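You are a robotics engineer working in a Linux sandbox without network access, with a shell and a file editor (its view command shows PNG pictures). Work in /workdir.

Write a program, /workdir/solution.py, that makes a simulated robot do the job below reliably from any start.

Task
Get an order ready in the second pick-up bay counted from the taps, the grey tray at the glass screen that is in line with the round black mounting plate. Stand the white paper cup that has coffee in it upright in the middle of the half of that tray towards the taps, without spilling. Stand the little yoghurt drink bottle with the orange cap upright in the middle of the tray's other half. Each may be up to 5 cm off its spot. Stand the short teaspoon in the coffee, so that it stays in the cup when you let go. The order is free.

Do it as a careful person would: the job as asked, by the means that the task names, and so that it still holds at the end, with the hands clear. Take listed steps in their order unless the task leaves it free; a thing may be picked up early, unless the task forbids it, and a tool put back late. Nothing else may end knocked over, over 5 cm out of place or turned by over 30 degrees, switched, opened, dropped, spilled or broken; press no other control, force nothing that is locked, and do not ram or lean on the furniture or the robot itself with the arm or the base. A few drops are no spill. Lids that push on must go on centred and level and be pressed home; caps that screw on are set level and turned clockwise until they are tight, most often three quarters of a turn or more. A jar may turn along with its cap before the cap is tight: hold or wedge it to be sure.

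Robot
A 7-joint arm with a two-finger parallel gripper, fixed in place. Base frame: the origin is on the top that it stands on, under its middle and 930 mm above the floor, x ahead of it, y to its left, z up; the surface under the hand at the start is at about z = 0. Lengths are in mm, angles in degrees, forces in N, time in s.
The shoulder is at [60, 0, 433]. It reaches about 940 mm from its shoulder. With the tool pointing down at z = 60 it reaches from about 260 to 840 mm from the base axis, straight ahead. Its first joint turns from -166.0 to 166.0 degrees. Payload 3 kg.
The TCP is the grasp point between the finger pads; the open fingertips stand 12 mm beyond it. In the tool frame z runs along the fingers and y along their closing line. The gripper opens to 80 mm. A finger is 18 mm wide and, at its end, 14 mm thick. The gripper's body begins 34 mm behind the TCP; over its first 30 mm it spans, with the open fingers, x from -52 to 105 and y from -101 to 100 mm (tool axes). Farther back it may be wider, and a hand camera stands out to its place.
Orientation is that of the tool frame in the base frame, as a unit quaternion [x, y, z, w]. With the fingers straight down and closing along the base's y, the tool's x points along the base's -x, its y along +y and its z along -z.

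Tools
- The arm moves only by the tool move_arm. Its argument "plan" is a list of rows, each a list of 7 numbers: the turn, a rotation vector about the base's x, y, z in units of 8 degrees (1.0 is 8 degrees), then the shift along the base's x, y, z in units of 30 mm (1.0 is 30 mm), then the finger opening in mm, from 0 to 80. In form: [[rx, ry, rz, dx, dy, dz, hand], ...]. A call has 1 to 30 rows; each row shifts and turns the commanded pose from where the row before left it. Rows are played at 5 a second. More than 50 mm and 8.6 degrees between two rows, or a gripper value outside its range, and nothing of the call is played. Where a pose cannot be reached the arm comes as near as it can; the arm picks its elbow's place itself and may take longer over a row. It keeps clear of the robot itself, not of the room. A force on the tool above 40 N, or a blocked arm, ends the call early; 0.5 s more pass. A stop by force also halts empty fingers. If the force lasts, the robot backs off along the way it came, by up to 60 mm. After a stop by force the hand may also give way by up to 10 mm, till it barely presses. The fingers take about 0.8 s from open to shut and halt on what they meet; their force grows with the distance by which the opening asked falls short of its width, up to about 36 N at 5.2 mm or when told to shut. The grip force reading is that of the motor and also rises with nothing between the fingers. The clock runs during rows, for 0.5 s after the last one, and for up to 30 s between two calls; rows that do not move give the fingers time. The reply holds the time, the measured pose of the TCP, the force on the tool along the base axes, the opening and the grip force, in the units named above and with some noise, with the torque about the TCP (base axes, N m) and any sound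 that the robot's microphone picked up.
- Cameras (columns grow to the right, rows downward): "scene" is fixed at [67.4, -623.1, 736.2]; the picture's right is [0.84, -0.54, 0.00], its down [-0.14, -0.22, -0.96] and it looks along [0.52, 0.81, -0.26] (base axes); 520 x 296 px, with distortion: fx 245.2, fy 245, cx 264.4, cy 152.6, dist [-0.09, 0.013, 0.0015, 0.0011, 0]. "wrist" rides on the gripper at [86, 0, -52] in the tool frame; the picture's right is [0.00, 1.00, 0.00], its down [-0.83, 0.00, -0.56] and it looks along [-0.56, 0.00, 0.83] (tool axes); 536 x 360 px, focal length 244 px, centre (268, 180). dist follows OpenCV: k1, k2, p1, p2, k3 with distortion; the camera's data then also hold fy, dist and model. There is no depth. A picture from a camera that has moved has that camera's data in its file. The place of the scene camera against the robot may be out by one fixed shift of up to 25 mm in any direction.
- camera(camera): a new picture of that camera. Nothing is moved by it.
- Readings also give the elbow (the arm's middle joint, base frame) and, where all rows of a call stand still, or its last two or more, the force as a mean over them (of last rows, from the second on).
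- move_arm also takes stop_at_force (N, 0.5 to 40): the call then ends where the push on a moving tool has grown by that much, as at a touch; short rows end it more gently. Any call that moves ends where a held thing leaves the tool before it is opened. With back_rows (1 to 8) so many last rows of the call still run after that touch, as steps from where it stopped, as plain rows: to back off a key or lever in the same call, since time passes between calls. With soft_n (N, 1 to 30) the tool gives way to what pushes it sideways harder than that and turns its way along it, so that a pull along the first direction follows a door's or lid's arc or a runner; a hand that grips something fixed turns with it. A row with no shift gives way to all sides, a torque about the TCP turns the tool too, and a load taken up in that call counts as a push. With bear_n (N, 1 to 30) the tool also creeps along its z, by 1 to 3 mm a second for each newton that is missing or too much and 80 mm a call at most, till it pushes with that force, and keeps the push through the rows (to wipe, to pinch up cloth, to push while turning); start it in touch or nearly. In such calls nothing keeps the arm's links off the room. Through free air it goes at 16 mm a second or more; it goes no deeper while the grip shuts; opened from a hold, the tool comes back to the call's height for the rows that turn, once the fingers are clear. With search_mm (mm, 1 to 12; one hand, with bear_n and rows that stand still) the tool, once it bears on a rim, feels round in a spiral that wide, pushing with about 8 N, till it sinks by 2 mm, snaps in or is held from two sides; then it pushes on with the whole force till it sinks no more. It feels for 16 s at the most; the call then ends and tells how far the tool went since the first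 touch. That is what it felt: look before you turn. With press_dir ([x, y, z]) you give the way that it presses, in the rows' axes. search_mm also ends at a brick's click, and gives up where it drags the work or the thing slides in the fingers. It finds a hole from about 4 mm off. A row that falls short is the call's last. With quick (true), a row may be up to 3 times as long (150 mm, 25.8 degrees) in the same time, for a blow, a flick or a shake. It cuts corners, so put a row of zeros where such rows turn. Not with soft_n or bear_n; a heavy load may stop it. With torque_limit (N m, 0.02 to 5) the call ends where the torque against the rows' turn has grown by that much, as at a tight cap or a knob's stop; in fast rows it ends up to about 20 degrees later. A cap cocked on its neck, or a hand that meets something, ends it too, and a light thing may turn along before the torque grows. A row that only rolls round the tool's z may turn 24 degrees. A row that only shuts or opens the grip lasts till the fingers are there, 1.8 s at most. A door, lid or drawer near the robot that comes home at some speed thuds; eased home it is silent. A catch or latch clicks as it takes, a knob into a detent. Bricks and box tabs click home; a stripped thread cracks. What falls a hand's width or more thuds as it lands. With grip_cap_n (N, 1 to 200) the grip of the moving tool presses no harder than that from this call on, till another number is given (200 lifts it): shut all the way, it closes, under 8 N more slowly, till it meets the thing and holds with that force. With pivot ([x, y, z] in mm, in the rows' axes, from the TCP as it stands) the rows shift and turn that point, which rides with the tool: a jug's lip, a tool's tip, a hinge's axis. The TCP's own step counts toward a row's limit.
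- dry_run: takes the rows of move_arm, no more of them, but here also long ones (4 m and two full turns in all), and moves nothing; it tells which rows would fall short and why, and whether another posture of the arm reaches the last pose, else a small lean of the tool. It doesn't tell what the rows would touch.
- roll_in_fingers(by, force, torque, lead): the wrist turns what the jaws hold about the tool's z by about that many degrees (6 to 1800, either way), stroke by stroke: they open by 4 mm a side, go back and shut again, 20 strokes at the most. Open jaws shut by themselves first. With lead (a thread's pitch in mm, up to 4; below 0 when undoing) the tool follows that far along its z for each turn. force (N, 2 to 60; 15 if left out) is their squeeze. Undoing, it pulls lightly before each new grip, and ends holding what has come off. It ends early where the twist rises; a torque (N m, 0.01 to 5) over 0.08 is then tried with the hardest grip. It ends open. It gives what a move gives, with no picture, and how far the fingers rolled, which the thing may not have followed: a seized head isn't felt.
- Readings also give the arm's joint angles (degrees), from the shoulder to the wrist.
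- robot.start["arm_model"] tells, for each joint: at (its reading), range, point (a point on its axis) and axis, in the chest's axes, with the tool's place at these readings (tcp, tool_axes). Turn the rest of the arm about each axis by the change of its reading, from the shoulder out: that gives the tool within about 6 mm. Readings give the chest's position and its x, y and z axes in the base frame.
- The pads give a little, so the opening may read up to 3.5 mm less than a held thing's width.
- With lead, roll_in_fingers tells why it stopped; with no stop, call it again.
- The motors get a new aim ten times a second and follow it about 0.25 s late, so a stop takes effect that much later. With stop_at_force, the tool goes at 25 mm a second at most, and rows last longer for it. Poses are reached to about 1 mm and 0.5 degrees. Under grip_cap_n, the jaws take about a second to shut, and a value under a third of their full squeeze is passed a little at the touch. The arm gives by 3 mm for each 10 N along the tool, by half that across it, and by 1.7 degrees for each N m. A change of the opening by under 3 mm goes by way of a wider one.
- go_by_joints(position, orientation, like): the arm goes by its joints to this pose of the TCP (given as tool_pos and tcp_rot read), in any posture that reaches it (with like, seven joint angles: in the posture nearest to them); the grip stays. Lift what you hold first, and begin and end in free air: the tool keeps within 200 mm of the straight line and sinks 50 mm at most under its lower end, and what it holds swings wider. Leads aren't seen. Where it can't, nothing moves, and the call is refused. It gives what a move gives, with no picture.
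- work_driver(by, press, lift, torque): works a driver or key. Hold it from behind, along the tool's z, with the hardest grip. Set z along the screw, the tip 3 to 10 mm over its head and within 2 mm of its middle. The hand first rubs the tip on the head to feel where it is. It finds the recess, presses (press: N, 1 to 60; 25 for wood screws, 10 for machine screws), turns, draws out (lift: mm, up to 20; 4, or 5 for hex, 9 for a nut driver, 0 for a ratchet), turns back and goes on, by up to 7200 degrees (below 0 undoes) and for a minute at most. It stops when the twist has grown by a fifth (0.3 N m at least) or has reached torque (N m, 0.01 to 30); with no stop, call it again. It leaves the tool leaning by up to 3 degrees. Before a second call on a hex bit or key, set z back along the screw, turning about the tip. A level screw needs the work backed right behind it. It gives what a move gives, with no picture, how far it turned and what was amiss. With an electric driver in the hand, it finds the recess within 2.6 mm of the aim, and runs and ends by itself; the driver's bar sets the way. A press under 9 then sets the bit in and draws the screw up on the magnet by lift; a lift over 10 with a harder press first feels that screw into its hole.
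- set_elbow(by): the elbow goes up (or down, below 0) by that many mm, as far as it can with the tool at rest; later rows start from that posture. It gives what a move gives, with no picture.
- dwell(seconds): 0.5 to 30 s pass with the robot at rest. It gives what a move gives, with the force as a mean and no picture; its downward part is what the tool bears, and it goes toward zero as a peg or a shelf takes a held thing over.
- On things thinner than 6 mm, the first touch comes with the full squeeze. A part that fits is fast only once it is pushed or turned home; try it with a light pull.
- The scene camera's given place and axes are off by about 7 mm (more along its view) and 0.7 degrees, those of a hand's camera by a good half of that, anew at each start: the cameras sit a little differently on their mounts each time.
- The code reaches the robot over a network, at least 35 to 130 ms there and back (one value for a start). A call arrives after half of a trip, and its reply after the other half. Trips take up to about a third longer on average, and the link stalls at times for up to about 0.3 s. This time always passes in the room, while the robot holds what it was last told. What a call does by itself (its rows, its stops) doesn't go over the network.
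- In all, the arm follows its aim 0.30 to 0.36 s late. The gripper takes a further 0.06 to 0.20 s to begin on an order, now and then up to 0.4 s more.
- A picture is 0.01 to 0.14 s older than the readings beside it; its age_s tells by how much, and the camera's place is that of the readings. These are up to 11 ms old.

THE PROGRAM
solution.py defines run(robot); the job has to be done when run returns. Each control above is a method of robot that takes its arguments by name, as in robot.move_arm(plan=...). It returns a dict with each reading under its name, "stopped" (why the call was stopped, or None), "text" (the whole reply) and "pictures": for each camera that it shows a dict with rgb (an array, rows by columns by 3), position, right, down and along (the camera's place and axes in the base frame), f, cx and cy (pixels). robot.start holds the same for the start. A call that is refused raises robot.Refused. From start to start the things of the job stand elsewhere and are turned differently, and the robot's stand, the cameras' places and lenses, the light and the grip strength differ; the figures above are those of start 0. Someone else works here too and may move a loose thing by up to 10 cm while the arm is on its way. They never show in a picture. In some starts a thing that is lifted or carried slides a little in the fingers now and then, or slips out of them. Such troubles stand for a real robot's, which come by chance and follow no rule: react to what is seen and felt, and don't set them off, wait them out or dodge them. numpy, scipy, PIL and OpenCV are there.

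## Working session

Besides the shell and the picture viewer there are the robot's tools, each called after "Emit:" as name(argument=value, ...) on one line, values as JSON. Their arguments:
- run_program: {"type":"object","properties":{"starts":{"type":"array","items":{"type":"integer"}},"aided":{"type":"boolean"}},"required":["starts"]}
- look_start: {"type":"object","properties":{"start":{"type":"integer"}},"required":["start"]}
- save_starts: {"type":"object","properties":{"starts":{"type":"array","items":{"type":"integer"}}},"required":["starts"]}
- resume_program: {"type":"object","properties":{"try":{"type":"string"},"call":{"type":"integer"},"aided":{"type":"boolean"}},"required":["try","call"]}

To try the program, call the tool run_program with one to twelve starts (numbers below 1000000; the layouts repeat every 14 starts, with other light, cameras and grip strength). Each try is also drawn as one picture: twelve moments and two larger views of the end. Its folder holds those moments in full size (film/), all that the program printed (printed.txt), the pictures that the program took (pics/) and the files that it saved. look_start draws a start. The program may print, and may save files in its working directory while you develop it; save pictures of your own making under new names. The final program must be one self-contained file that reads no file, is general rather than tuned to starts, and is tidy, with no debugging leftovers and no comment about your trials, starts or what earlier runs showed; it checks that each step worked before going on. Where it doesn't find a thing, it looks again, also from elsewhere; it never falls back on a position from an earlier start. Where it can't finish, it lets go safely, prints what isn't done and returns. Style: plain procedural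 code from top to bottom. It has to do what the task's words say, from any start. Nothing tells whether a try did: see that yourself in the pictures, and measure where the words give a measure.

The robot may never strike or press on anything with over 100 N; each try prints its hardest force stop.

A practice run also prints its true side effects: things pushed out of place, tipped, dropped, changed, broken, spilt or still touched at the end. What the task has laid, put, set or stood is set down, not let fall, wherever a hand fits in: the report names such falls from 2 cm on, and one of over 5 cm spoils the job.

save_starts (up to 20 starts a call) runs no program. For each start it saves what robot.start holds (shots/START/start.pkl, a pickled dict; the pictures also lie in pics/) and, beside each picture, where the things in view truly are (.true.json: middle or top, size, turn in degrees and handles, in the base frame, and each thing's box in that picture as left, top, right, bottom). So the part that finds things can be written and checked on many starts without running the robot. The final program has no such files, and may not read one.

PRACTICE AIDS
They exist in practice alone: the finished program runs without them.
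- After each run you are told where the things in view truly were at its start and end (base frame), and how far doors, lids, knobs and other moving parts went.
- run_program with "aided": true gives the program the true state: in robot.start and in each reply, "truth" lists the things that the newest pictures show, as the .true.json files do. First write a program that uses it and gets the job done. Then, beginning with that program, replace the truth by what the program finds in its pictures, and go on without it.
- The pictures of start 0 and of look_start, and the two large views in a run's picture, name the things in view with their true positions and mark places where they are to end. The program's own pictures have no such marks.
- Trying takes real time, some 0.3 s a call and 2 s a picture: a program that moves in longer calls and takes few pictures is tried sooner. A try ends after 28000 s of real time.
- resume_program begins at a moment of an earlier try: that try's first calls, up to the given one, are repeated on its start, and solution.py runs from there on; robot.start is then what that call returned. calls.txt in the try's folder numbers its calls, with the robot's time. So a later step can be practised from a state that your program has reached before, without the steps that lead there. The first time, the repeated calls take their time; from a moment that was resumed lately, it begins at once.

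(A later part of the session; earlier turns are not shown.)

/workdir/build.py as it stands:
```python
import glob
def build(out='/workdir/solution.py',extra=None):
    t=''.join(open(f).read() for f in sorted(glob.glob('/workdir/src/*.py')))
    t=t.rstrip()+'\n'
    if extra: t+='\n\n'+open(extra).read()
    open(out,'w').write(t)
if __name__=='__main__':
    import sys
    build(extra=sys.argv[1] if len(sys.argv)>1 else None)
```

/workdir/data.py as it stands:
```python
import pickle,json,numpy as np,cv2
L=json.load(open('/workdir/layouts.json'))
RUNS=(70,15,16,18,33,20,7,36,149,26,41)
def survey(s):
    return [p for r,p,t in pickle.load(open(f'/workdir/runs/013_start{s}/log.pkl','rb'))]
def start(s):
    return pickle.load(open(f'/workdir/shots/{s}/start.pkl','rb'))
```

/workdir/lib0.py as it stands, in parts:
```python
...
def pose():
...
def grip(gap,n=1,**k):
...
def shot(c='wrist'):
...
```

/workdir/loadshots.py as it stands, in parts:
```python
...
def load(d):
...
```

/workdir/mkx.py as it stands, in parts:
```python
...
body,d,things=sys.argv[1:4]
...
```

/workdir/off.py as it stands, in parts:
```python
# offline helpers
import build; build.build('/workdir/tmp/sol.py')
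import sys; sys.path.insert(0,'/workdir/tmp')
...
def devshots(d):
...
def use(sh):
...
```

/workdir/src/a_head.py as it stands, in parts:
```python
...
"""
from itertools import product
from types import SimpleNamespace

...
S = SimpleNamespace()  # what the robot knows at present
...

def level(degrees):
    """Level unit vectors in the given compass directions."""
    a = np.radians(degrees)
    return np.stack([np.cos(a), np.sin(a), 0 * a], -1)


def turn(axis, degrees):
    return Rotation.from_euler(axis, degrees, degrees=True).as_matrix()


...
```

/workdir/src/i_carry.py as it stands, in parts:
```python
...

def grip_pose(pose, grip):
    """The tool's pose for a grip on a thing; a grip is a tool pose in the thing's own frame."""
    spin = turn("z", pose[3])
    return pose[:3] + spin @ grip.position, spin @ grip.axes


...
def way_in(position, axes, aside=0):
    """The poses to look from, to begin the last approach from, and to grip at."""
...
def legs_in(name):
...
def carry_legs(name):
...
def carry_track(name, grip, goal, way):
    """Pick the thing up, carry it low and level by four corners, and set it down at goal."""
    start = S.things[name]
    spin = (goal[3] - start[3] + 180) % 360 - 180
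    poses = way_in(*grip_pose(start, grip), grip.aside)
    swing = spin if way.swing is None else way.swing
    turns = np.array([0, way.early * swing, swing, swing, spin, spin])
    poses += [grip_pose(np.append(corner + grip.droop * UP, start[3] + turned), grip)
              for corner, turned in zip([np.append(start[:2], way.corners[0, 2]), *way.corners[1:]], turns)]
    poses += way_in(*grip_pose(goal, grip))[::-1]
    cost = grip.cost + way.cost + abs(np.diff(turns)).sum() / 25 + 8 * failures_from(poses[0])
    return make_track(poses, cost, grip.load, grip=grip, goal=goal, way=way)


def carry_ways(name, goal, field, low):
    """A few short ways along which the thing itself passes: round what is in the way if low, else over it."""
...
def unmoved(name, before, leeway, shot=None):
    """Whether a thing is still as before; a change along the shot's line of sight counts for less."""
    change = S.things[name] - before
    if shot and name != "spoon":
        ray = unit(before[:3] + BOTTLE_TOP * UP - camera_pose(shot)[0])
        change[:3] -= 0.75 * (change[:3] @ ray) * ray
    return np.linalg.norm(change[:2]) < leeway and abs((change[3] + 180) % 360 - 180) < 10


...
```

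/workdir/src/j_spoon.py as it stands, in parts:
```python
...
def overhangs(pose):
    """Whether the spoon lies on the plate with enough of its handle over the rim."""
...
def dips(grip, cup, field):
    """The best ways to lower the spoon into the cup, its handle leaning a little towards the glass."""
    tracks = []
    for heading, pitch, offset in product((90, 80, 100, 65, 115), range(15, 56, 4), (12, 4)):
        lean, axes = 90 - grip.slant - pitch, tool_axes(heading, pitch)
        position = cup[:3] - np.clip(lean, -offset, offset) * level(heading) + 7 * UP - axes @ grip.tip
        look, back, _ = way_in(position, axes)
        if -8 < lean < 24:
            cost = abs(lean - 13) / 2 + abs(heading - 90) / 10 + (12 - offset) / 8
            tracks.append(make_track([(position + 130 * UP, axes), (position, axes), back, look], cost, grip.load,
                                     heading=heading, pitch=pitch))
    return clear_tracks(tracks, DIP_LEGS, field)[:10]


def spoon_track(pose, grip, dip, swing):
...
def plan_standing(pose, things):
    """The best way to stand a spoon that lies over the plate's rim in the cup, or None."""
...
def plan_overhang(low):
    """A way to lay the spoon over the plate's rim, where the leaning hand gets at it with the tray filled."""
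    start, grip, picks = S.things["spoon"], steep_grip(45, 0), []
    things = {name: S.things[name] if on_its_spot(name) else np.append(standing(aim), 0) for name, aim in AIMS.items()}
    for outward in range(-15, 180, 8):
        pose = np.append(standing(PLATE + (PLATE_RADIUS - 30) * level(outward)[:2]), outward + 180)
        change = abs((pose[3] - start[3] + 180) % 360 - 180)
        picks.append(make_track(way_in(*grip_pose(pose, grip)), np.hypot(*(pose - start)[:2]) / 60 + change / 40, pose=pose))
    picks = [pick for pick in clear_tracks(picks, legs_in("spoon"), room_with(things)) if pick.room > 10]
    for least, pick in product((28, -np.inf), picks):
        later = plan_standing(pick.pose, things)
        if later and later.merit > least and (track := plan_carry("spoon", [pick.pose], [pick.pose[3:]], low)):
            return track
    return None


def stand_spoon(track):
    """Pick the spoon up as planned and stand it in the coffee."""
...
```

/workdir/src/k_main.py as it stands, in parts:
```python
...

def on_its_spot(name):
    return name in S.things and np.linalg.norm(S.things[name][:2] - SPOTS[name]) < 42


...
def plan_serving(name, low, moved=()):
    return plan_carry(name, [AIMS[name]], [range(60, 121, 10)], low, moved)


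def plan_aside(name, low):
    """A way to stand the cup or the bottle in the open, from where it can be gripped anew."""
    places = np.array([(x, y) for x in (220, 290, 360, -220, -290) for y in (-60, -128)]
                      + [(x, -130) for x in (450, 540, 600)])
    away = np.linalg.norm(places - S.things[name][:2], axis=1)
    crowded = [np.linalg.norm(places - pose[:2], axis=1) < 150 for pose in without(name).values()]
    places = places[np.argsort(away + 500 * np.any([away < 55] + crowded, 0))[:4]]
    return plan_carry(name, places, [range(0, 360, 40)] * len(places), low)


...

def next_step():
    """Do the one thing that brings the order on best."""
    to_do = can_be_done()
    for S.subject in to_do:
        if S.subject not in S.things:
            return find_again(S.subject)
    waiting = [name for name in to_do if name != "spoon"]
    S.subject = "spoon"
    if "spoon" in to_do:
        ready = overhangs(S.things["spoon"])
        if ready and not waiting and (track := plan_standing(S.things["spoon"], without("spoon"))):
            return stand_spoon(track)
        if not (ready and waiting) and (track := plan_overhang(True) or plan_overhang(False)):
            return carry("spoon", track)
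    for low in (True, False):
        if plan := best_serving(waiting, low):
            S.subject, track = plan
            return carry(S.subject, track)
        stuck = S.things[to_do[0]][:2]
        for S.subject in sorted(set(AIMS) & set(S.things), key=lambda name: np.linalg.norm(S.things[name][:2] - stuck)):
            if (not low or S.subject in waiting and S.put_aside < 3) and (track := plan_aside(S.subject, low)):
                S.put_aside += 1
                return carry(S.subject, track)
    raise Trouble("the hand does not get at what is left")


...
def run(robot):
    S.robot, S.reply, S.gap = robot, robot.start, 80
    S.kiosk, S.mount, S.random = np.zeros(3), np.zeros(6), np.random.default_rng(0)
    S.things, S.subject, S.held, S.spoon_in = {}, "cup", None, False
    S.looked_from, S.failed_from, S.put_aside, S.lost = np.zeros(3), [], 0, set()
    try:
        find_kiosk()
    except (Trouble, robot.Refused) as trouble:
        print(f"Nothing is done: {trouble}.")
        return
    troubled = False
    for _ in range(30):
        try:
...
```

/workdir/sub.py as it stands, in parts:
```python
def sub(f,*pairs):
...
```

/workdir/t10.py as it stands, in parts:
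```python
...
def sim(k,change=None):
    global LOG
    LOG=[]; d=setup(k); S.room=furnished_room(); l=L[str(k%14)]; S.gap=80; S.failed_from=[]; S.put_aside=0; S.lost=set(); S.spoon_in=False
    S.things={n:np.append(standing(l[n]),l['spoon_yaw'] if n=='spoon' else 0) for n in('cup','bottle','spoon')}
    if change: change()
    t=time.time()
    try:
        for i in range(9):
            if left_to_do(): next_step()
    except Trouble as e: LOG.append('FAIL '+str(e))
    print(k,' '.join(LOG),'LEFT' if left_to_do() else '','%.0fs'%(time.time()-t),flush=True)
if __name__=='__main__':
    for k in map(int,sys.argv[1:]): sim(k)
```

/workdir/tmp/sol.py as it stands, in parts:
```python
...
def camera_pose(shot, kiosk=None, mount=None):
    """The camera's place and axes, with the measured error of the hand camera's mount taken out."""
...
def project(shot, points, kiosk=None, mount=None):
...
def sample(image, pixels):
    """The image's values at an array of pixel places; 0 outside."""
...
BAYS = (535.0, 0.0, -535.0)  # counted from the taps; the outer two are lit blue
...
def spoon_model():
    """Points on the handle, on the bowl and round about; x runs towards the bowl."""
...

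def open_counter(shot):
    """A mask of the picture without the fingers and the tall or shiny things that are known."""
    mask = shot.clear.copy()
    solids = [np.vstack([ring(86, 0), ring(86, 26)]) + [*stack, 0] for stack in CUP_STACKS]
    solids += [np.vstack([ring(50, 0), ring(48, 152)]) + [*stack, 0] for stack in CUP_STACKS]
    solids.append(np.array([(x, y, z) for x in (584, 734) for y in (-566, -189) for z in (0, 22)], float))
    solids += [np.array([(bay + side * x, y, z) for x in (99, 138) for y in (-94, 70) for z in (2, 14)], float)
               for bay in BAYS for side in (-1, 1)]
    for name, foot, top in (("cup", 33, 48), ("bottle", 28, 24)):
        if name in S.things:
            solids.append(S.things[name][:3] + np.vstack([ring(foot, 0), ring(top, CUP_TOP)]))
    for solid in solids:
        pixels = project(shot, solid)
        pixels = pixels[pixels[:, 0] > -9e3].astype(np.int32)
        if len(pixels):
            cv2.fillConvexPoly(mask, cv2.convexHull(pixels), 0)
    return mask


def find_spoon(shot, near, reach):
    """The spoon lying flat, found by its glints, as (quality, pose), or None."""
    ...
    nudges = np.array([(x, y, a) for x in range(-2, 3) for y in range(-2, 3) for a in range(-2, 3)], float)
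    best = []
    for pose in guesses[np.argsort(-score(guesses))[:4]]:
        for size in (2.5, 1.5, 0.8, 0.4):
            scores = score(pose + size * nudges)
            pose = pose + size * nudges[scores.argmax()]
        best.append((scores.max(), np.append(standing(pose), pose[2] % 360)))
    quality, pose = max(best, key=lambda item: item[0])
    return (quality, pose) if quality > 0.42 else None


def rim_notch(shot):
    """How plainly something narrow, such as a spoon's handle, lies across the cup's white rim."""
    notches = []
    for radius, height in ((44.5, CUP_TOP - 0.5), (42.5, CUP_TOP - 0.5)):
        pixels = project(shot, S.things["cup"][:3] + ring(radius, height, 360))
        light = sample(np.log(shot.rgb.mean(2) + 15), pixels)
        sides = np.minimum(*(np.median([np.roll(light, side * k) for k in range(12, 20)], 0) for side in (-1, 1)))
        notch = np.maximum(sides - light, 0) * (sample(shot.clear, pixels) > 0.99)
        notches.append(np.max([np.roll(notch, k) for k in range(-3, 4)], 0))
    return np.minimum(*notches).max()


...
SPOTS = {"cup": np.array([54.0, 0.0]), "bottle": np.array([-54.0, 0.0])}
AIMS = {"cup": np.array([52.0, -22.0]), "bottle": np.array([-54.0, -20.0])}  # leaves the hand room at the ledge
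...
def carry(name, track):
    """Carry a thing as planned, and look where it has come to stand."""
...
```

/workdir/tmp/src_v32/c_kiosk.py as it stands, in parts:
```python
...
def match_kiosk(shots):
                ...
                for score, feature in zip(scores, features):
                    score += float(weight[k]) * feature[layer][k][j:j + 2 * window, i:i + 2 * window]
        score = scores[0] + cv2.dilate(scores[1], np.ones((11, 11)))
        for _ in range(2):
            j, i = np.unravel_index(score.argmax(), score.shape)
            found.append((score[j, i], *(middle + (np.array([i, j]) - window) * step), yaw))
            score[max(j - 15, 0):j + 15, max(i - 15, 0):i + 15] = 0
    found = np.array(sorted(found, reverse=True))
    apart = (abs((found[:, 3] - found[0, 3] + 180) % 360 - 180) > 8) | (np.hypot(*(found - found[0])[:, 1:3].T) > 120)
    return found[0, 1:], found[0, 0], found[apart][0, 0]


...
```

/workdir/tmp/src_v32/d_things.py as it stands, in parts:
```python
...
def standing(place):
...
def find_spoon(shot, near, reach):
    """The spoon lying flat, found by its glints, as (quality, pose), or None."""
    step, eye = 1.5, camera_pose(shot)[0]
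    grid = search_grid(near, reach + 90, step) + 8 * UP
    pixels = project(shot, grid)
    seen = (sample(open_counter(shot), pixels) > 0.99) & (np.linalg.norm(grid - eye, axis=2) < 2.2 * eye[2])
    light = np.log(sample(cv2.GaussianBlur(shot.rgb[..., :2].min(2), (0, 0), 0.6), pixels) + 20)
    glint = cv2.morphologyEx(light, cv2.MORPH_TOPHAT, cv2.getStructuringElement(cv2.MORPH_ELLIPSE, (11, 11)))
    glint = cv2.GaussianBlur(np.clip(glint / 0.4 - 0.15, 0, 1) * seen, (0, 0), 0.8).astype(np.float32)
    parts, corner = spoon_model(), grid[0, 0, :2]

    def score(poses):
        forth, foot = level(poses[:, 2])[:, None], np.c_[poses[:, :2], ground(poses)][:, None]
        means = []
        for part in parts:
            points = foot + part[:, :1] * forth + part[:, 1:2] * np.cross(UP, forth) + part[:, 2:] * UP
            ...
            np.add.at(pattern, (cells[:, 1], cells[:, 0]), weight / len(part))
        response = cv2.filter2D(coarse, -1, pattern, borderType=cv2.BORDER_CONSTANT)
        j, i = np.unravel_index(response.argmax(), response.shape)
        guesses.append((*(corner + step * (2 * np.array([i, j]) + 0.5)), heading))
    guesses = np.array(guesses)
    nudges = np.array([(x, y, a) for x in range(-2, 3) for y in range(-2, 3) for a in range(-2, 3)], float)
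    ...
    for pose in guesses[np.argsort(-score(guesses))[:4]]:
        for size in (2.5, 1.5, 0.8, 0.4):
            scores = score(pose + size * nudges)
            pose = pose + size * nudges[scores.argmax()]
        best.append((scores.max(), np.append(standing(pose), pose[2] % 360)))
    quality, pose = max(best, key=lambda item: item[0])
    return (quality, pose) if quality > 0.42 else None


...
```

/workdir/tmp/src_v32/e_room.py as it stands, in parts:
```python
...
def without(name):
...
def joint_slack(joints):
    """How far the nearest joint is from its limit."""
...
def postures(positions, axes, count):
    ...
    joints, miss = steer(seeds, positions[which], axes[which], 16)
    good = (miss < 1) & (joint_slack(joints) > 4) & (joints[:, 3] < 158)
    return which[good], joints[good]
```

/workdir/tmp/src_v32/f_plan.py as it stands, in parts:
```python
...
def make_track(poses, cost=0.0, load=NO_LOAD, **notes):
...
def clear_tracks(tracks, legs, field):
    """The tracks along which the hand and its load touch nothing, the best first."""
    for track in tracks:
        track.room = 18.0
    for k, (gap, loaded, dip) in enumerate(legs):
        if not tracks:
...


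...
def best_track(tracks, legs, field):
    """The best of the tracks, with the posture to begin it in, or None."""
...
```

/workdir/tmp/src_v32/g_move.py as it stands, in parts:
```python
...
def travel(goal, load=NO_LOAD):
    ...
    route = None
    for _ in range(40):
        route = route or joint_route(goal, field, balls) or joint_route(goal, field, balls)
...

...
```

View /workdir/tmp/a.png

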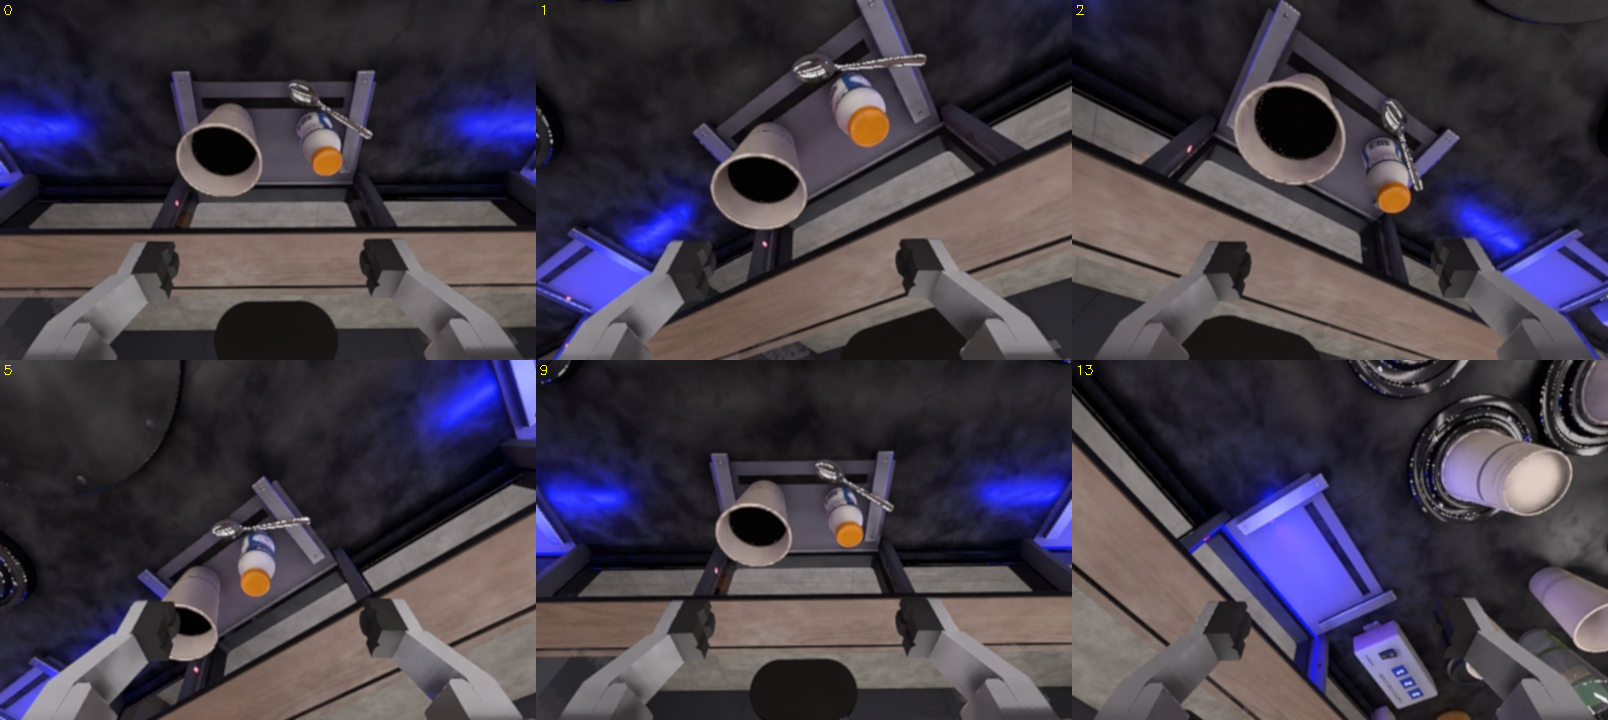

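```bash
cd /workdir; cat > t26.py <<'E'
from off import *
import inspect as _i
src=open('tmp/sol.py').read()
def variant(rail,bfoot,btop,cfoot=33):
    t=src[src.index('def open_counter'):src.index('def rim_notch')]
    if not rail: t=t.replace('for bay in BAYS for side in (-1, 1)]','for bay in BAYS[::2] for side in (-1, 1)]')
    t=t.replace('("bottle", 28, 24)',f'("bottle", {bfoot}, {btop})').replace('("cup", 33, 48)',f'("cup", {cfoot}, 48)').replace('if quality > 0.42 else None','')
    exec(t,sol.__dict__)
if __name__=='__main__':
  X=devshots('032_start102')
  for v in ((1,28,24),(0,28,24),(0,22,21),(0,18,18)):
    variant(*v); out=[]
    for i in (0,1,2,5,9):
        use(X[i]); q,p=sol.find_spoon(X[i],np.array([-115,-74,4.]),130); out.append('%.2f %s'%(q,p.round().astype(int)))
    print(v,out)
E
python3 t26.py
```

```text
(1, 28, 24) ['0.36 [-72 -47   4 327]', '0.39 [-69 -48   4 328]', '0.36 [-67 -50   4 329]', '0.28 [-71 -46   4 327]', '0.34 [-69 -49   4 328]']
(0, 28, 24) ['0.48 [-86 -38   4 329]', '0.50 [-81 -41   4 328]', '0.51 [-88 -37   4 330]', '0.44 [-77 -41   4 328]', '0.47 [-85 -38   4 328]']
(0, 22, 21) ['0.54 [-85 -37   4 330]', '0.55 [-81 -40   4 330]', '0.51 [-88 -37   4 330]', '0.59 [-77 -41   4 329]', '0.51 [-84 -38   4 329]']
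(0, 18, 18) ['0.48 [-85 -37   4 330]', '0.51 [-81 -40   4 330]', '0.49 [-88 -37   4 330]', '0.61 [-77 -41   4 329]', '0.47 [-84 -38   4 329]']
```

```bash
cd /workdir; cat > t27.py <<'E'
from t26 import *
variant(0,22,21)
runs=sorted(d.split('/')[-1] for d in glob.glob('runs/0*_start*') if d.split('/')[-1][:3] in('020','031','033'))[int(sys.argv[1])::2]
for r in runs:
    try: X=devshots(r)
    except Exception as e: print(r,'skip',e); continue
    out=[]; good=[]
    for i,sh in enumerate(X):
        if i<3 or sh.x['held']: continue
        use(sh); eye=camera_pose(sh)[0]
        if eye[2]<250: continue
        q,p=sol.find_spoon(sh,eye,650)
        known=[x.x['things']['spoon'] for x in X[max(i-1,0):i+3] if 'spoon' in x.x['things']]
        if any(np.hypot(*(p-k)[:2])<30 for k in known): good.append(q)
        elif q>0.3: out.append('%d:%.2f%s'%(i,q,p.round().astype(int)))
    print(r,'true min %.2f'%min(good+[1]),out,flush=True)
E
(python3 t27.py 0 > tmp/o1 2>&1 &  sleep 3; python3 t27.py 1 > tmp/o2 2>&1; wait); cat tmp/o1 tmp/o2
```

```text
020_start11 true min 0.76 ['9:0.34[135 -13   0  85]', '14:0.30[ 14 -67   4 188]']
020_start18 true min 1.00 []
020_start26 true min 0.63 ['3:0.33[ 858 -402    0  309]', '5:0.52[360  16   0 240]', '7:0.39[ 811 -392    0  174]']
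020_start36 skip [Errno 2] No such file or directory: '/workdir/runs/020_start36/shots.pkl'
020_start7 true min 0.73 []
031_start100 true min 0.77 []
031_start103 true min 0.51 ['6:0.33[141  -6   0  84]', '8:0.44[133 -16   4  87]', '14:0.34[ 51 -65   4 192]']
031_start109 true min 0.77 ['8:0.47[-37 -68   4 190]', '12:0.32[-46 -68   4 181]']
031_start111 true min 1.00 []
031_start98 true min 0.74 ['9:0.34[141  -3   0  87]', '13:0.42[177  28   0 133]', '15:0.39[177  28   0 133]']
033_start105 true min 0.69 ['14:0.30[578 -73   4 201]']
033_start206 true min 0.63 ['3:0.40[ 602 -163    0   46]']
020_start149 true min 0.72 ['8:0.45[-69 -68   4 354]']
020_start20 true min 0.52 ['3:0.37[ 858 -405    0  308]', '17:0.34[ 43 -65   4 193]']
020_start33 skip [Errno 2] No such file or directory: '/workdir/runs/020_start33/shots.pkl'
020_start41 true min 0.60 ['3:0.37[ 859 -405    0  308]']
020_start94 true min 0.68 []
031_start102 true min 0.77 ['9:0.35[136 -15   0 270]']
031_start105 true min 0.50 []
031_start110 true min 0.64 []
031_start206 true min 0.63 ['3:0.40[ 601 -164    0   46]']
031_start99 true min 0.75 []
033_start111 true min 1.00 []
033_start98 true min 0.64 ['9:0.36[142  -5   0  85]', '11:0.37[142   9   0  83]']
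```

```bash
cd /workdir; cat > t28.py <<'E'
from t26 import *
variant(0,22,21)
runs=sorted(d.split('/')[-1] for d in glob.glob('runs/0*_start*') if d.split('/')[-1][:3] in('019','020','031','032','033'))[int(sys.argv[1])::2]
res=[]
for r in runs:
    try: X=devshots(r)
    except Exception as e: continue
    for i,sh in enumerate(X):
        if (i<3 and r[:3]!='032') or sh.x['held']: continue
        use(sh); eye=camera_pose(sh)[0]
        q,p=sol.find_spoon(sh,eye,650)
        known=[x.x['things']['spoon'] for x in X[max(i-1,0):i+3] if 'spoon' in x.x['things']]+[np.array([-78,-43,0,0])]*(r[:3]=='032')
        ok=any(np.hypot(*(p-k)[:2])<30 for k in known)
        if q>0.25: res.append((r,i,ok,q,p,eye[2]))
pickle.dump(res,open(f'tmp/sp{sys.argv[1]}.pkl','wb'))
E
(python3 t28.py 0 > tmp/o1 2>&1 &  sleep 3; python3 t28.py 1 > tmp/o2 2>&1; wait); cat tmp/o1 tmp/o2
cat > t29.py <<'E'
from off import *
res=pickle.load(open('tmp/sp0.pkl','rb'))+pickle.load(open('tmp/sp1.pkl','rb'))
cache={}; rows=[]
H,B,A=spoon_model()
for r,i,ok,q,p,h in res:
    if r not in cache: cache={r:devshots(r)}
    sh=cache[r][i]; use(sh)
    L_=lambda part:sample(sh.light,project(sh,p[:3]+part@turn('z',p[3]).T))
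    b,hd,a=L_(B),L_(H),L_(A)
    rows.append((ok,q,np.percentile(b,90)-np.percentile(b,25),np.percentile(b,90)-np.percentile(a,85),np.exp(np.percentile(b,90))-15,np.exp(np.percentile(hd,85))-15,h,r,i,p))
T=np.array([x[1:6] for x in rows if x[0]]); print(len(T)); np.set_printoptions(precision=2); print(np.percentile(T,[0,2,10,50],axis=0))
for x in rows:
    if not x[0] and x[1]>0.33 or x[7][:3]=='032': print(x[0],np.array(x[1:7]),*x[7:9],x[9].round())
E
python3 t29.py
```

```text
189
[[  0.31   0.45  -0.49  84.12  44.52]
 [  0.4    0.63   0.07 138.13  93.58]
 [  0.52   0.74   0.49 153.67 124.01]
 [  0.68   0.92   1.19 198.81 178.71]]
False [  0.4    0.39   1.06 119.52 120.7  264.01] 019_start15 8 [ 13. -68.   4. 355.]
False [  0.46   1.8    1.31 210.32  90.55 246.54] 019_start31 22 [162.  54.   0. 189.]
False [  0.34   0.19  -0.5   70.01  71.78 251.4 ] 020_start11 9 [135. -13.   0.  85.]
False [  0.34   0.42   0.38 103.85  81.88 135.45] 020_start11 10 [138.  -7.   0.  84.]
False [  0.35   1.06  -0.61 125.28 247.47 154.35] 020_start11 13 [584. -73.   4. 333.]
False [  0.44   0.22  -0.28  85.22  75.28 239.52] 020_start18 9 [135. -10.   0.  84.]
False [  0.41   0.65   0.31  87.71  77.68 122.35] 020_start18 10 [140.   6.   0.  84.]
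False [  0.39   0.3   -0.3   84.87  77.75 238.91] 020_start18 11 [135. -10.   0.  83.]
False [  0.52   0.88  -0.15 118.83 152.53 350.85] 020_start26 5 [360.  16.   0. 240.]
False [  0.39   1.12   1.67 226.36  71.59 350.65] 020_start26 7 [ 811. -392.    0.  174.]
False [  0.38   0.3   -0.05  79.5   83.44 245.22] 020_start26 17 [138.  -4.   0.  85.]
False [  0.46   0.08   0.1  116.84 118.88 225.89] 031_start100 9 [ 25. -74.   4. 183.]
False [  0.33   0.47   0.    61.28  65.65 251.5 ] 031_start103 6 [141.  -6.   0.  84.]
False [  0.44   0.3   -0.62  70.98  68.27 340.31] 031_start103 8 [133. -16.   4.  87.]
False [  0.34   4.49   0.06  84.64  70.36 269.07] 031_start103 14 [ 51. -65.   4. 192.]
False [  0.41   0.43  -0.31 117.05  96.38 246.84] 031_start109 6 [134.  -4.   0.  87.]
False [  0.49   0.51   0.08 113.69  99.02 131.14] 031_start109 7 [138.  -2.   0.  85.]
False [  0.47   4.82   0.53 108.75 105.84 250.52] 031_start109 8 [-37. -68.   4. 190.]
False [  0.37   5.6    0.96 254.88  67.92 150.65] 031_start109 10 [ 632. -100.    0.  142.]
False [  0.34   4.46  -0.93  71.81  65.81 218.64] 031_start111 6 [513. -90.   0. 353.]
False [  0.33   0.6    0.02 111.79 118.63 246.42] 031_start98 6 [ -9. -76.   4. 184.]
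False [  0.33   1.07   0.14 102.88 100.62 249.59] 031_start98 8 [-90. -69.   4. 354.]
False [  0.34   0.4    0.18  82.84  80.46 250.32] 031_start98 9 [141.  -3.   0.  87.]
False [  0.37   0.41   0.13  79.03  86.97 249.98] 031_start98 11 [142.   8.   0.  83.]
False [  0.42   1.43   0.31  65.04  62.59 250.2 ] 031_start98 13 [177.  28.   0. 133.]
False [  0.53   1.93  -0.04 123.91 232.81 137.77] 031_start98 14 [538. -72.   4. 182.]
False [  0.39   2.06   0.34  62.97  55.59 251.21] 031_start98 15 [177.  28.   0. 133.]
True [  0.54   0.82   0.29 159.82 143.84 336.87] 032_start102 0 [-85. -37.   4. 330.]
True [  0.55   0.81   0.32 169.95 154.45 297.24] 032_start102 1 [-81. -39.   4. 330.]
True [  0.51   0.86   0.12 173.91 163.23 297.24] 032_start102 2 [-88. -37.   4. 330.]
True [  0.57   0.84   0.36 187.24 159.91 336.55] 032_start102 3 [-81. -39.   4. 330.]
True [  0.55   0.82   0.4  182.61 164.31 335.95] 032_start102 4 [-81. -41.   4. 330.]
True [  0.58   0.68   0.34 175.31 174.08 336.14] 032_start102 5 [-77. -41.   4. 329.]
False [  0.31   0.89   0.32  94.22 106.44 357.29] 032_start102 6 [ 860. -405.    0.  307.]
True [  0.49   0.79   0.28 178.95 156.9  356.06] 032_start102 7 [-78. -40.   4. 329.]
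True [  0.31   0.64  -0.03 146.24 177.05 356.24] 032_start102 8 [-84. -38.   4. 326.]
True [  0.52   0.74   0.24 161.95 146.37 356.96] 032_start102 9 [-83. -38.   4. 329.]
False [  0.31   0.34   0.72 172.69 127.88 355.96] 032_start102 10 [ 848. -393.    0.  174.]
True [  0.4    0.66   0.07 176.23 202.36 356.26] 032_start102 11 [-78. -40.   4. 327.]
False [  0.27   0.52   0.33 144.13 143.65 356.46] 032_start102 12 [ 810. -361.    0.  189.]
True [  0.55   0.86   0.33 167.42 146.1  356.24] 032_start102 14 [-84. -38.   4. 329.]
True [  0.54   0.68   0.08 162.19 182.07 356.85] 032_start102 15 [-83. -40.   4. 325.]
False [  0.27   0.91   0.45 156.53 115.89 356.65] 032_start102 16 [ 840. -404.    0.  150.]
False [  0.59   0.9    1.23 166.6  105.28 296.25] 032_start102 17 [-127.   -9.    4.   87.]
True [  0.36   0.45  -0.01 155.23 168.52 296.44] 032_start102 18 [-79. -42.   4. 329.]
True [  0.51   0.84   0.2  168.41 153.68 296.47] 032_start102 19 [-89. -36.   4. 330.]
False [  0.29   1.18   0.63 156.55  93.27 296.43] 032_start102 21 [-86. -81.   0.   9.]
True [  0.5    0.85   0.27 179.05 161.34 295.96] 032_start102 24 [-86. -37.   4. 329.]
False [  0.36   5.47   0.34 223.1  219.72 219.21] 033_start111 6 [511. -69.   4. 181.]
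False [  0.33   0.16   0.2  232.27 211.48 218.64] 033_start111 8 [509. -65.   4. 178.]
False [  0.34   1.11   0.01 113.6  115.66 130.6 ] 033_start98 7 [ 63. -83.   0. 354.]
False [  0.49   1.06   0.84 100.68 104.45 249.86] 033_start98 8 [-30. -69.   4. 188.]
False [  0.36   0.37   0.12  71.3   76.23 250.55] 033_start98 9 [142.  -5.   0.  85.]
False [  0.37   0.43   0.2   76.72  77.48 251.06] 033_start98 11 [142.   9.   0.  83.]
False [  0.34   0.73   0.11 132.57 125.63 185.95] 019_start16 12 [ 66.  62.   4. 352.]
False [  0.35   0.73  -0.81  82.    74.03 285.59] 019_start16 15 [507. -89.   0. 354.]
False [  0.36   5.29   2.21 183.95  32.05 235.35] 019_start16 25 [162.  59.   0. 191.]
False [  0.36   1.08   0.01 154.1  161.85 228.69] 019_start70 6 [ 84.  62.   4. 352.]
False [  0.44   1.08  -0.12 110.09 126.61 126.29] 019_start70 7 [ 84. -85.   0. 350.]
False [  0.38   0.92   0.35 216.9  165.92 229.79] 019_start70 8 [ 78.  62.   4. 346.]
False [  0.38   0.45   0.16  72.77  82.25 239.67] 019_start70 10 [142.  12.   0.  83.]
False [  0.4    0.44   0.17  79.36  89.76 239.57] 019_start70 12 [142.  10.   0.  83.]
False [  0.45   1.06   0.26 114.   106.47 251.16] 020_start149 8 [-69. -68.   4. 354.]
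False [  0.37   0.86   0.49  99.18 110.53 350.2 ] 020_start20 3 [ 858. -405.    0.  308.]
False [  0.35   0.4   -0.46  73.5   83.91 128.19] 020_start20 12 [135.  -8.   0.  83.]
False [  0.41   1.98   0.29  87.7   81.97 247.85] 020_start20 13 [-44. -67.   4. 189.]
False [  0.34   4.59   0.04  83.69  66.06 261.57] 020_start20 17 [ 43. -65.   4. 193.]
False [  0.37   1.     0.34  96.13 104.14 346.78] 020_start41 3 [ 859. -405.    0.  308.]
False [  0.51   0.3    0.   255.   232.26 219.63] 020_start41 14 [527. -61.   4. 182.]
False [  0.49   1.87  -0.76 111.69 254.7  218.88] 020_start41 16 [516. -60.   4. 359.]
False [  0.35   0.83  -0.41  60.    60.83 251.29] 031_start102 9 [136. -15.   0. 270.]
False [  0.39   0.47   0.51  89.12  56.05 141.38] 031_start102 10 [140.  -9.   0.  84.]
False [  0.34   0.24  -0.5   64.87  58.56 249.59] 031_start102 11 [137. -13.   0.  85.]
False [  0.4    0.92   0.54 176.95 149.08 711.9 ] 031_start206 3 [ 601. -164.    0.   46.]
False [  0.5    0.72   0.47  58.44  56.57 239.4 ] 031_start99 9 [185.  22.   0. 141.]
False [  0.49   0.6    0.48  64.56  59.51 238.4 ] 031_start99 11 [187.  21.   0. 141.]
False [  0.4    0.92   0.48 188.34 130.9  712.2 ] 033_start206 3 [ 602. -163.    0.   46.]
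```

```bash
cd /workdir; cat runs/031_start105/printed.txt | cut -c1-100; grep -n "CARRY\|WITHDRAW\|travel dq" runs/031_start105/dev.txt | cut -c1-170 | head -30; awk '{print $4}' runs/031_start105/calls.txt | uniq -c | sort -n | tail -3; for d in runs/0{31,33}_start*; do grep -h "travel dq" $d/dev.txt; done | awk '{print $4}' | sort -n | uniq -c
```

```text
Trouble: the cup could not be carried on (stopped in row 10: the force on the tool changed by as muc
Trouble: the arm does not take the posture asked for.
The order is ready.
2:24 travel dq 1.0 80.2
5:27 travel dq 6.0 80.2
8:33 travel dq 1.0 80.2
13:34 CARRY spoon room 18 merit 36 p [  99. -148.   14.] head 102 tilt 15 q [ 55.  21.  11. 133.  -2.  41.  11.] lift 31.0 goal [  85. -264.   16.  229.]
14:42 travel dq 1.0 80.2
31:86 CARRY bottle room 4 merit 5 p [ 499. -116.   99.] head -140 tilt 25 q [  48.   31.  -39.  109.   26.   74. -179.] lift 9.0 goal [ -54.  -20.    4. -110.]
32:109 travel dq 2.0 80.0
48:163 CARRY cup room 8 merit 13 p [717. -23.  97.] head 113 tilt 26 q [  44.   28.  -37.  121.   69.   34. -112.] lift 9.0 goal [ 600. -130.    0.  -70.]
49:172 travel dq 0.0 80.0
67:217 CARRY cup room 12 merit 31 p [580. -89.  97.] head 42 tilt 17 q [ 53.  14. -37. 139. -11.  19.  31.] lift 9.0 goal [ 52. -22.   4.  70.]
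68:224 travel dq 1.0 79.9
79:261 WITHDRAW cup
82:275 travel dq 4.0 79.6
85:276 CARRY cup room 12 merit 34 p [ 101. -147.   97.] head 123 tilt 26 q [  -7.   -1.   63.  153. -116.   -4.   97.] lift 9.0 goal [ 52. -22.   4. -10.]
86:347 WITHDRAW cup
87:353 travel dq 3.0 79.6
90:354 CARRY cup room 12 merit 36 p [  96. -126.   97.] head 92 tilt 17 q [ 61.  -1.   8. 153. -37.  20.  58.] lift 9.0 goal [ 52. -22.   4.  20.]
91:367 travel dq 1.0 79.6
109:412 travel dq 0.0 79.6
118:437 travel dq 1.0 8.5
121:459 travel dq 3.0 79.4
127:462 travel dq 2.0 79.4
     15 move_arm
     16 move_arm
     43 go_by_joints
     18 0.0
     48 1.0
     36 2.0
     32 3.0
     13 4.0
      3 5.0
      2 6.0
      1 7.0
```

```bash
cd /workdir; python3 - <<'E'
from sub import sub
sub('e_room.py','(joint_slack(joints) > 4) & (joints[:, 3] < 158)','(joint_slack(joints) > 4) & (joints[:, 3] < 158) & (abs(joints[:, 1]) > 4)')
sub('g_move.py','for _ in range(40):','for _ in range(24):')
sub('d_things.py','''               for bay in BAYS for side in (-1, 1)]
    for name, foot, top in (("cup", 33, 48), ("bottle", 28, 24)):''','''               for bay in BAYS[::2] for side in (-1, 1)]
    for name, foot, top in (("cup", 33, 48), ("bottle", 23, 22)):''',
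'''    light = np.log(sample(cv2.GaussianBlur(shot.rgb[..., :2].min(2), (0, 0), 0.6), pixels) + 20)
''','''    white = cv2.GaussianBlur(shot.rgb[..., :2].min(2), (0, 0), 0.6)
    light = np.log(sample(white, pixels) + 20)
''',
'''[:4]]:
        for size''','''[:6]]:
        for size''',
'''        best.append((scores.max(), np.append(standing(pose), pose[2] % 360)))
''','''        shine = np.percentile(sample(white, project(shot, standing(pose) + parts[1] @ turn("z", pose[2]).T)), 90)
        best.append((scores.max() * min(shine / 140, 1), np.append(standing(pose), pose[2] % 360)))
''')
sub('k_main.py','''def next_step():''','''def make_room(names, place, lows):
    """Stand aside the one of these things that is nearest to a place; tells whether there was a way."""
    for S.subject, low in product(sorted(names, key=lambda name: gap_to(name, place)), lows):
        if track := plan_aside(S.subject, low):
            S.put_aside += 1
            carry(S.subject, track)
            return True
    return False


def next_step():''','''        ready = overhangs(S.things["spoon"])
        if ready and not waiting and (track := plan_standing(S.things["spoon"], without("spoon"))):
            return stand_spoon(track)
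        if not (ready and waiting) and (track := plan_overhang(True) or plan_overhang(False)):
            return carry("spoon", track)
''','''        spoon, others = S.things["spoon"], without("spoon")
        if overhangs(spoon) and not waiting and (track := plan_standing(spoon, others)):
            return stand_spoon(track)
        if not (overhangs(spoon) and waiting):
            if track := plan_overhang(True) or plan_overhang(False):
                return carry("spoon", track)
            if make_room([name for name in others if gap_to(name, spoon) < 190], spoon, (True, False)):
                return
''','''        stuck = S.things[to_do[0]][:2]
        for S.subject in sorted(set(AIMS) & set(S.things), key=lambda name: np.linalg.norm(S.things[name][:2] - stuck)):
            if (not low or S.subject in waiting and S.put_aside < 3) and (track := plan_aside(S.subject, low)):
                S.put_aside += 1
                return carry(S.subject, track)
''','''        movable = waiting * (S.put_aside < 4) if low else without("spoon")
        if make_room(movable, S.things[to_do[0]], [low]):
            return
''','''def on_its_spot(name):
    return name in S.things and np.linalg.norm(S.things[name][:2] - SPOTS[name]) < 42
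''','''def gap_to(name, place):
    return np.linalg.norm(S.things[name][:2] - place[:2])


def on_its_spot(name):
    return name in S.things and gap_to(name, SPOTS[name]) < 42
''')
E
cat > t30.py <<'E'
from t10 import *
def ch(sp):
    def f():
        S.things['cup']=np.array([52,-22,4,0.]); S.things['bottle']=np.array([-54,-20,4,0.]); S.things['spoon']=np.append(standing(np.array(sp[:2],float)),sp[2])
    return f
for sp in eval(sys.argv[2]):
    print(sp,end=' '); sim(int(sys.argv[1]),ch(sp))
E
sed -i 's/for i in range(9)/for i in range(12)/' t10.py
(python3 t30.py 0 "[(-80,-41,329),(20,-75,170),(40,-110,60),(110,-70,240)]" > tmp/o1 2>&1 &  sleep 3; python3 t30.py 9 "[(0,-40,90),(60,-130,270),(0,-160,200),(120,0,100)]" > tmp/o2 2>&1; wait); cat tmp/o1 tmp/o2
```

```text
Still running in the background as job /tmp/bash_jobs.1000/9bbac05deb01 (pid 3614).
```

```bash
cd /workdir; cat tmp/o1 tmp/o2
```

```text
(0, -40, 90) 9 c->[ 220 -128](18/41 L13 y-134 sw0) s->[ -84 -249](10/-7 L31 y-249 swNone) c->[ 52 -22](18/41 L9 y-134 swNone) DIP slant 34 (0, -140, 135) h90 p43 (18/35)  49s
(60, -130, 270) 9 c->[220 -60](18/36 L28 y-100 swNone) s->[ -84 -249](18/40 L31 y-249 swNone) c->[ 52 -22](18/41 L9 y-134 swNone) DIP slant 34 (0, -140, 135) h90 p43 (18/36)  49s
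(0, -160, 200) 9 s->[ -84 -249](18/37 L31 y-249 sw0) DIP slant 34 (0, -190, 135) h90 p43 (18/35)  8s
(120, 0, 100) 9 c->[ 220 -128](18/41 L13 y-134 sw0) c->[ 290 -128](18/44 L9 y-128 sw0) b->[-220 -128](18/40 L13 y-128 swNone) b->[-54 -20](18/40 L9 y-122 swNone) b->[-220 -128](18/40 L13 y-128 swNone) b->[-54 -20](18/40 L9 y-122 swNone) b->[-220 -128](18/40 L13 y-128 swNone) b->[-54 -20](18/40 L9 y-134 sw0) b->[-220 -128](18/40 L13 y-122 swNone) b->[-54 -20](18/40 L9 y-122 swNone) b->[-220 -128](18/40 L13 y-134 swNone) b->[-54 -20](18/40 L9 y-122 sw0) LEFT 566s
```

```bash
cd /workdir; cat tmp/o1
```

```text
(no output)
```

```bash
cd /workdir; free -m; cat /sys/fs/cgroup/memory.max 2>/dev/null; cat /tmp/bash_jobs.1000/9bbac05deb01/stderr | head; cat > t31.py <<'E'
from t10 import *
import resource
bt=sol.best_track
def spy(tracks,legs,field):
    t=time.time(); r=bt(tracks,legs,field)
    if len(tracks)>1500 or time.time()-t>3: print('   tracks',len(tracks),bool(r),'%.0fs'%(time.time()-t),resource.getrusage(resource.RUSAGE_SELF).ru_maxrss//1024,'MB',flush=True)
    return r
sol.best_track=spy
def f():
    S.things['cup']=np.array([52,-22,4,0.]); S.things['bottle']=np.array([-54,-20,4,0.]); S.things['spoon']=np.array([-80,-41,4,329.])
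sim(0,f)
E
timeout 300 python3 t31.py
```

```text
               total        used        free      shared  buff/cache   available
Mem:            3984         331        3687          13         180        3653
Swap:              0           0           0
   tracks 480 True 4s 163 MB
   tracks 480 True 4s 169 MB
   tracks 480 True 3s 169 MB
   tracks 480 True 3s 169 MB
   tracks 6426 True 4s 469 MB
   tracks 480 True 3s 469 MB
   tracks 480 True 6s 469 MB
   tracks 14031 True 5s 883 MB
   tracks 480 True 4s 883 MB
   tracks 480 True 3s 883 MB
   tracks 480 True 3s 883 MB
   tracks 67122 True 18s 3721 MB
   tracks 480 True 4s 3721 MB
   tracks 66798 True 19s 3721 MB
   tracks 480 True 4s 3721 MB
   tracks 480 True 4s 3721 MB
   tracks 65718 True 17s 3721 MB
   tracks 67905 True 17s 3763 MB
   tracks 480 True 4s 3763 MB
```

```bash
cd /workdir; python3 - <<'E'
from sub import sub
sub('a_head.py','from itertools import product\n','from functools import lru_cache\nfrom itertools import product\n',
'def turn(axis, degrees):','@lru_cache(4096)\ndef turn(axis, degrees):')
sub('f_plan.py','''    for track in tracks:
        track.room = 18.0
    for k,''','''    if len(tracks) > 1500:
        tracks = clear_tracks(tracks[::2], legs, field) + clear_tracks(tracks[1::2], legs, field)
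        return sorted(tracks, key=lambda track: track.cost - track.room)
    for track in tracks:
        track.room = 18.0
    for k,''')
sub('i_carry.py','''    tracks = []
    for place, wanted in zip(places, headings):
        goals = [(pick.grip, np.append(standing(place), heading - (name != "spoon") * pick.grip.heading))
                 for pick in picks for heading in wanted]
        ends = [make_track(way_in(*grip_pose(goal, grip)), grip=grip, goal=goal) for grip, goal in goals]
        ends = clear_tracks(ends, legs_in(name), field)
        ways = carry_ways(name, standing(place), field, low) if ends else []
        short = np.hypot(*(place[:2] - S.things[name][:2])) < 220
        tracks += [carry_track(name, end.grip, end.goal, way) for end in ends for way in ways
                   if short or not (low and end.grip.droop)]
    return best_track(tracks, carry_legs(name), field)
''','''    ends = []
    for place in places if picks else ():
        ways = carry_ways(name, standing(place), field, low)
        for pick, heading in product(picks, headings):
            goal = np.append(standing(place), heading - (name != "spoon") * pick.grip.heading)
            if ways and not (low and pick.grip.droop and gap_to(name, place) > 220):
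                cost = pick.cost - pick.room / 2 + ways[0].cost + abs(wrapped(goal[3] - S.things[name][3])) / 25
                ends.append(make_track(way_in(*grip_pose(goal, pick.grip)), cost, grip=pick.grip, goal=goal, ways=ways))
    ends, best = clear_tracks(ends, legs_in(name), field)[:1000], None
    while ends and not (best and best.merit > 33):
        tracks = [carry_track(name, end.grip, end.goal, way) for end in ends[:200] for way in end.ways]
        track, ends = best_track(tracks, carry_legs(name), field), ends[200:]
        if track and not (best and best.merit > track.merit):
            best = track
    return best
''','''    spin = (goal[3] - start[3] + 180) % 360 - 180
''','''    spin = wrapped(goal[3] - start[3])
''','abs((change[3] + 180) % 360 - 180) < 10','abs(wrapped(change[3])) < 10',
'''def grip_pose(pose, grip):''','''def gap_to(name, place):
    return np.linalg.norm(S.things[name][:2] - place[:2])


def grip_pose(pose, grip):''')
sub('a_head.py','''def level(degrees):''','''def wrapped(degrees):
    return (degrees + 180) % 360 - 180


def level(degrees):''')
sub('c_kiosk.py','abs((found[:, 3] - found[0, 3] + 180) % 360 - 180)','abs(wrapped(found[:, 3] - found[0, 3]))')
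sub('j_spoon.py','abs((pose[3] - start[3] + 180) % 360 - 180)','abs(wrapped(pose[3] - start[3]))','[pick.pose], [pick.pose[3:]], low','[pick.pose], pick.pose[3:], low')
sub('k_main.py','''def gap_to(name, place):
    return np.linalg.norm(S.things[name][:2] - place[:2])


''','','[range(60, 121, 10)], low','range(60, 121, 10), low','[range(0, 360, 40)] * len(places), low','range(0, 360, 40), low',
'''        if track := plan_aside(S.subject, low):
            S.put_aside += 1
''','''        if S.put_aside.count(S.subject) < 4 - low and (track := plan_aside(S.subject, low)):
            S.put_aside.append(S.subject)
''','''        movable = waiting * (S.put_aside < 4) if low else without("spoon")
        if make_room(movable, S.things[to_do[0]], [low]):
''','''        if waiting and make_room(waiting if low else without("spoon"), S.things[waiting[0]], [low]):
''','np.zeros(3), [], 0, set()','np.zeros(3), [], [], set()')
E
sed -i 's/S.put_aside=0/S.put_aside=[]/' t10.py t21.py mkx.py
sed -i "s/'%.0fs'%(time.time()-t),flush=True)/'%.0fs'%(time.time()-t),__import__('resource').getrusage(0).ru_maxrss>>10,'MB',flush=True)/" t10.py
(timeout 560 python3 t10.py 0 1 2 3 4 5 6 > tmp/o1 2>&1 &  sleep 3; timeout 560 python3 t10.py 7 8 9 10 11 12 13 > tmp/o2 2>&1; wait); cat tmp/o1 tmp/o2
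```

```text
0 s->[ -84 -249](18/38 L31 y-212 swNone) b->[-54 -20](18/39 L9 y-132 swNone) c->[ 540 -130](16/33 L13 y-122 swNone) c->[ 52 -22](12/31 L9 y-134 sw0) DIP slant 34 (0, -140, 135) h90 p43 (18/35)  17s 249 MB
1 s->[ -84 -249](18/41 L31 y-249 swNone) b->[-54 -20](13/21 L9 y-135 sw0) c->[ 540 -130](4/17 L13 y-130 swNone) c->[ 52 -22](12/31 L9 y-134 sw0) DIP slant 34 (0, -140, 135) h90 p43 (18/36)  15s 249 MB
2 s->[ -84 -249](18/40 L31 y-249 swNone) b->[-54 -20](10/-3 L9 y-122 swNone) c->[ 52 -22](12/12 L9 y-134 sw-30) DIP slant 29 (0, -190, 135) h90 p47 (15/35)  29s 249 MB
3 s->[ -84 -249](18/40 L31 y-249 sw0) b->[-54 -20](6/27 L9 y-122 swNone) c->[ 52 -22](18/40 L9 y-150 sw0) DIP slant 29 (0, -190, 135) h90 p47 (15/36)  44s 261 MB
4 s->[ -84 -249](18/38 L31 y-249 swNone) b->[-54 -20](11/25 L9 y-122 sw60) c->[290 -60](14/27 L9 y-100 swNone) c->[ 52 -22](18/40 L9 y-134 sw0) DIP slant 34 (0, -190, 135) h90 p43 (18/35)  16s 261 MB
5 s->[ -84 -249](18/35 L31 y-249 sw0) b->[-54 -20](7/21 L9 y-122 sw0) c->[ 52 -22](8/20 L9 y-134 sw0) DIP slant 34 (0, -190, 135) h90 p43 (18/35)  20s 261 MB
6 s->[ -84 -249](17/39 L31 y-192 sw0) b->[-54 -20](18/35 L9 y-122 swNone) c->[ 52 -22](16/35 L9 y-134 sw30) DIP slant 34 (0, -190, 135) h90 p43 (18/36)  16s 261 MB
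7 s->[  85 -264](18/35 L31 y-175 sw0) b->[-54 -20](4/4 L9 y-122 sw0) c->[ 600 -130](8/9 L9 y-134 swNone) c->[ 52 -22](12/30 L9 y-134 sw0) DIP slant 39 (0, -140, 135) h90 p35 (16/31)  43s 222 MB
8 s->[ -84 -249](18/39 L31 y-249 sw0) b->[-54 -20](18/38 L9 y-122 swNone) c->[ 52 -22](12/29 L9 y-134 sw0) DIP slant 34 (0, -190, 135) h90 p43 (18/36)  35s 242 MB
9 s->[  85 -264](14/36 L31 y-263 sw0) b->[-54 -20](18/34 L9 y-148 sw60) c->[ 52 -22](14/33 L9 y-134 sw0) DIP slant 34 (40, -140, 135) h90 p43 (18/41)  12s 243 MB
10 s->[  85 -264](18/33 L31 y-200 swNone) b->[-54 -20](5/18 L9 y-122 sw60) c->[ 52 -22](8/5 L9 y-134 sw-30) DIP slant 39 (0, -140, 135) h90 p39 (16/41)  19s 243 MB
11 s->[ -84 -249](18/40 L31 y-249 sw0) b->[-54 -20](18/36 L9 y-134 sw0) c->[ 52 -22](12/13 L9 y-134 sw-30) DIP slant 29 (0, -190, 135) h90 p47 (15/35)  40s 243 MB
12 s->[ -84 -249](11/22 L31 y-175 sw0) b->[-54 -20](18/35 L9 y-134 swNone) c->[ 52 -22](12/31 L9 y-134 sw0) DIP slant 34 (0, -140, 135) h90 p43 (18/35)  28s 243 MB
13 s->[ -84 -249](18/35 L31 y-249 swNone) b->[-54 -20](6/-5 L9 y-122 swNone) c->[ 52 -22](12/25 L9 y-134 sw-30) DIP slant 34 (0, -190, 135) h90 p43 (18/35)  40s 243 MB
```

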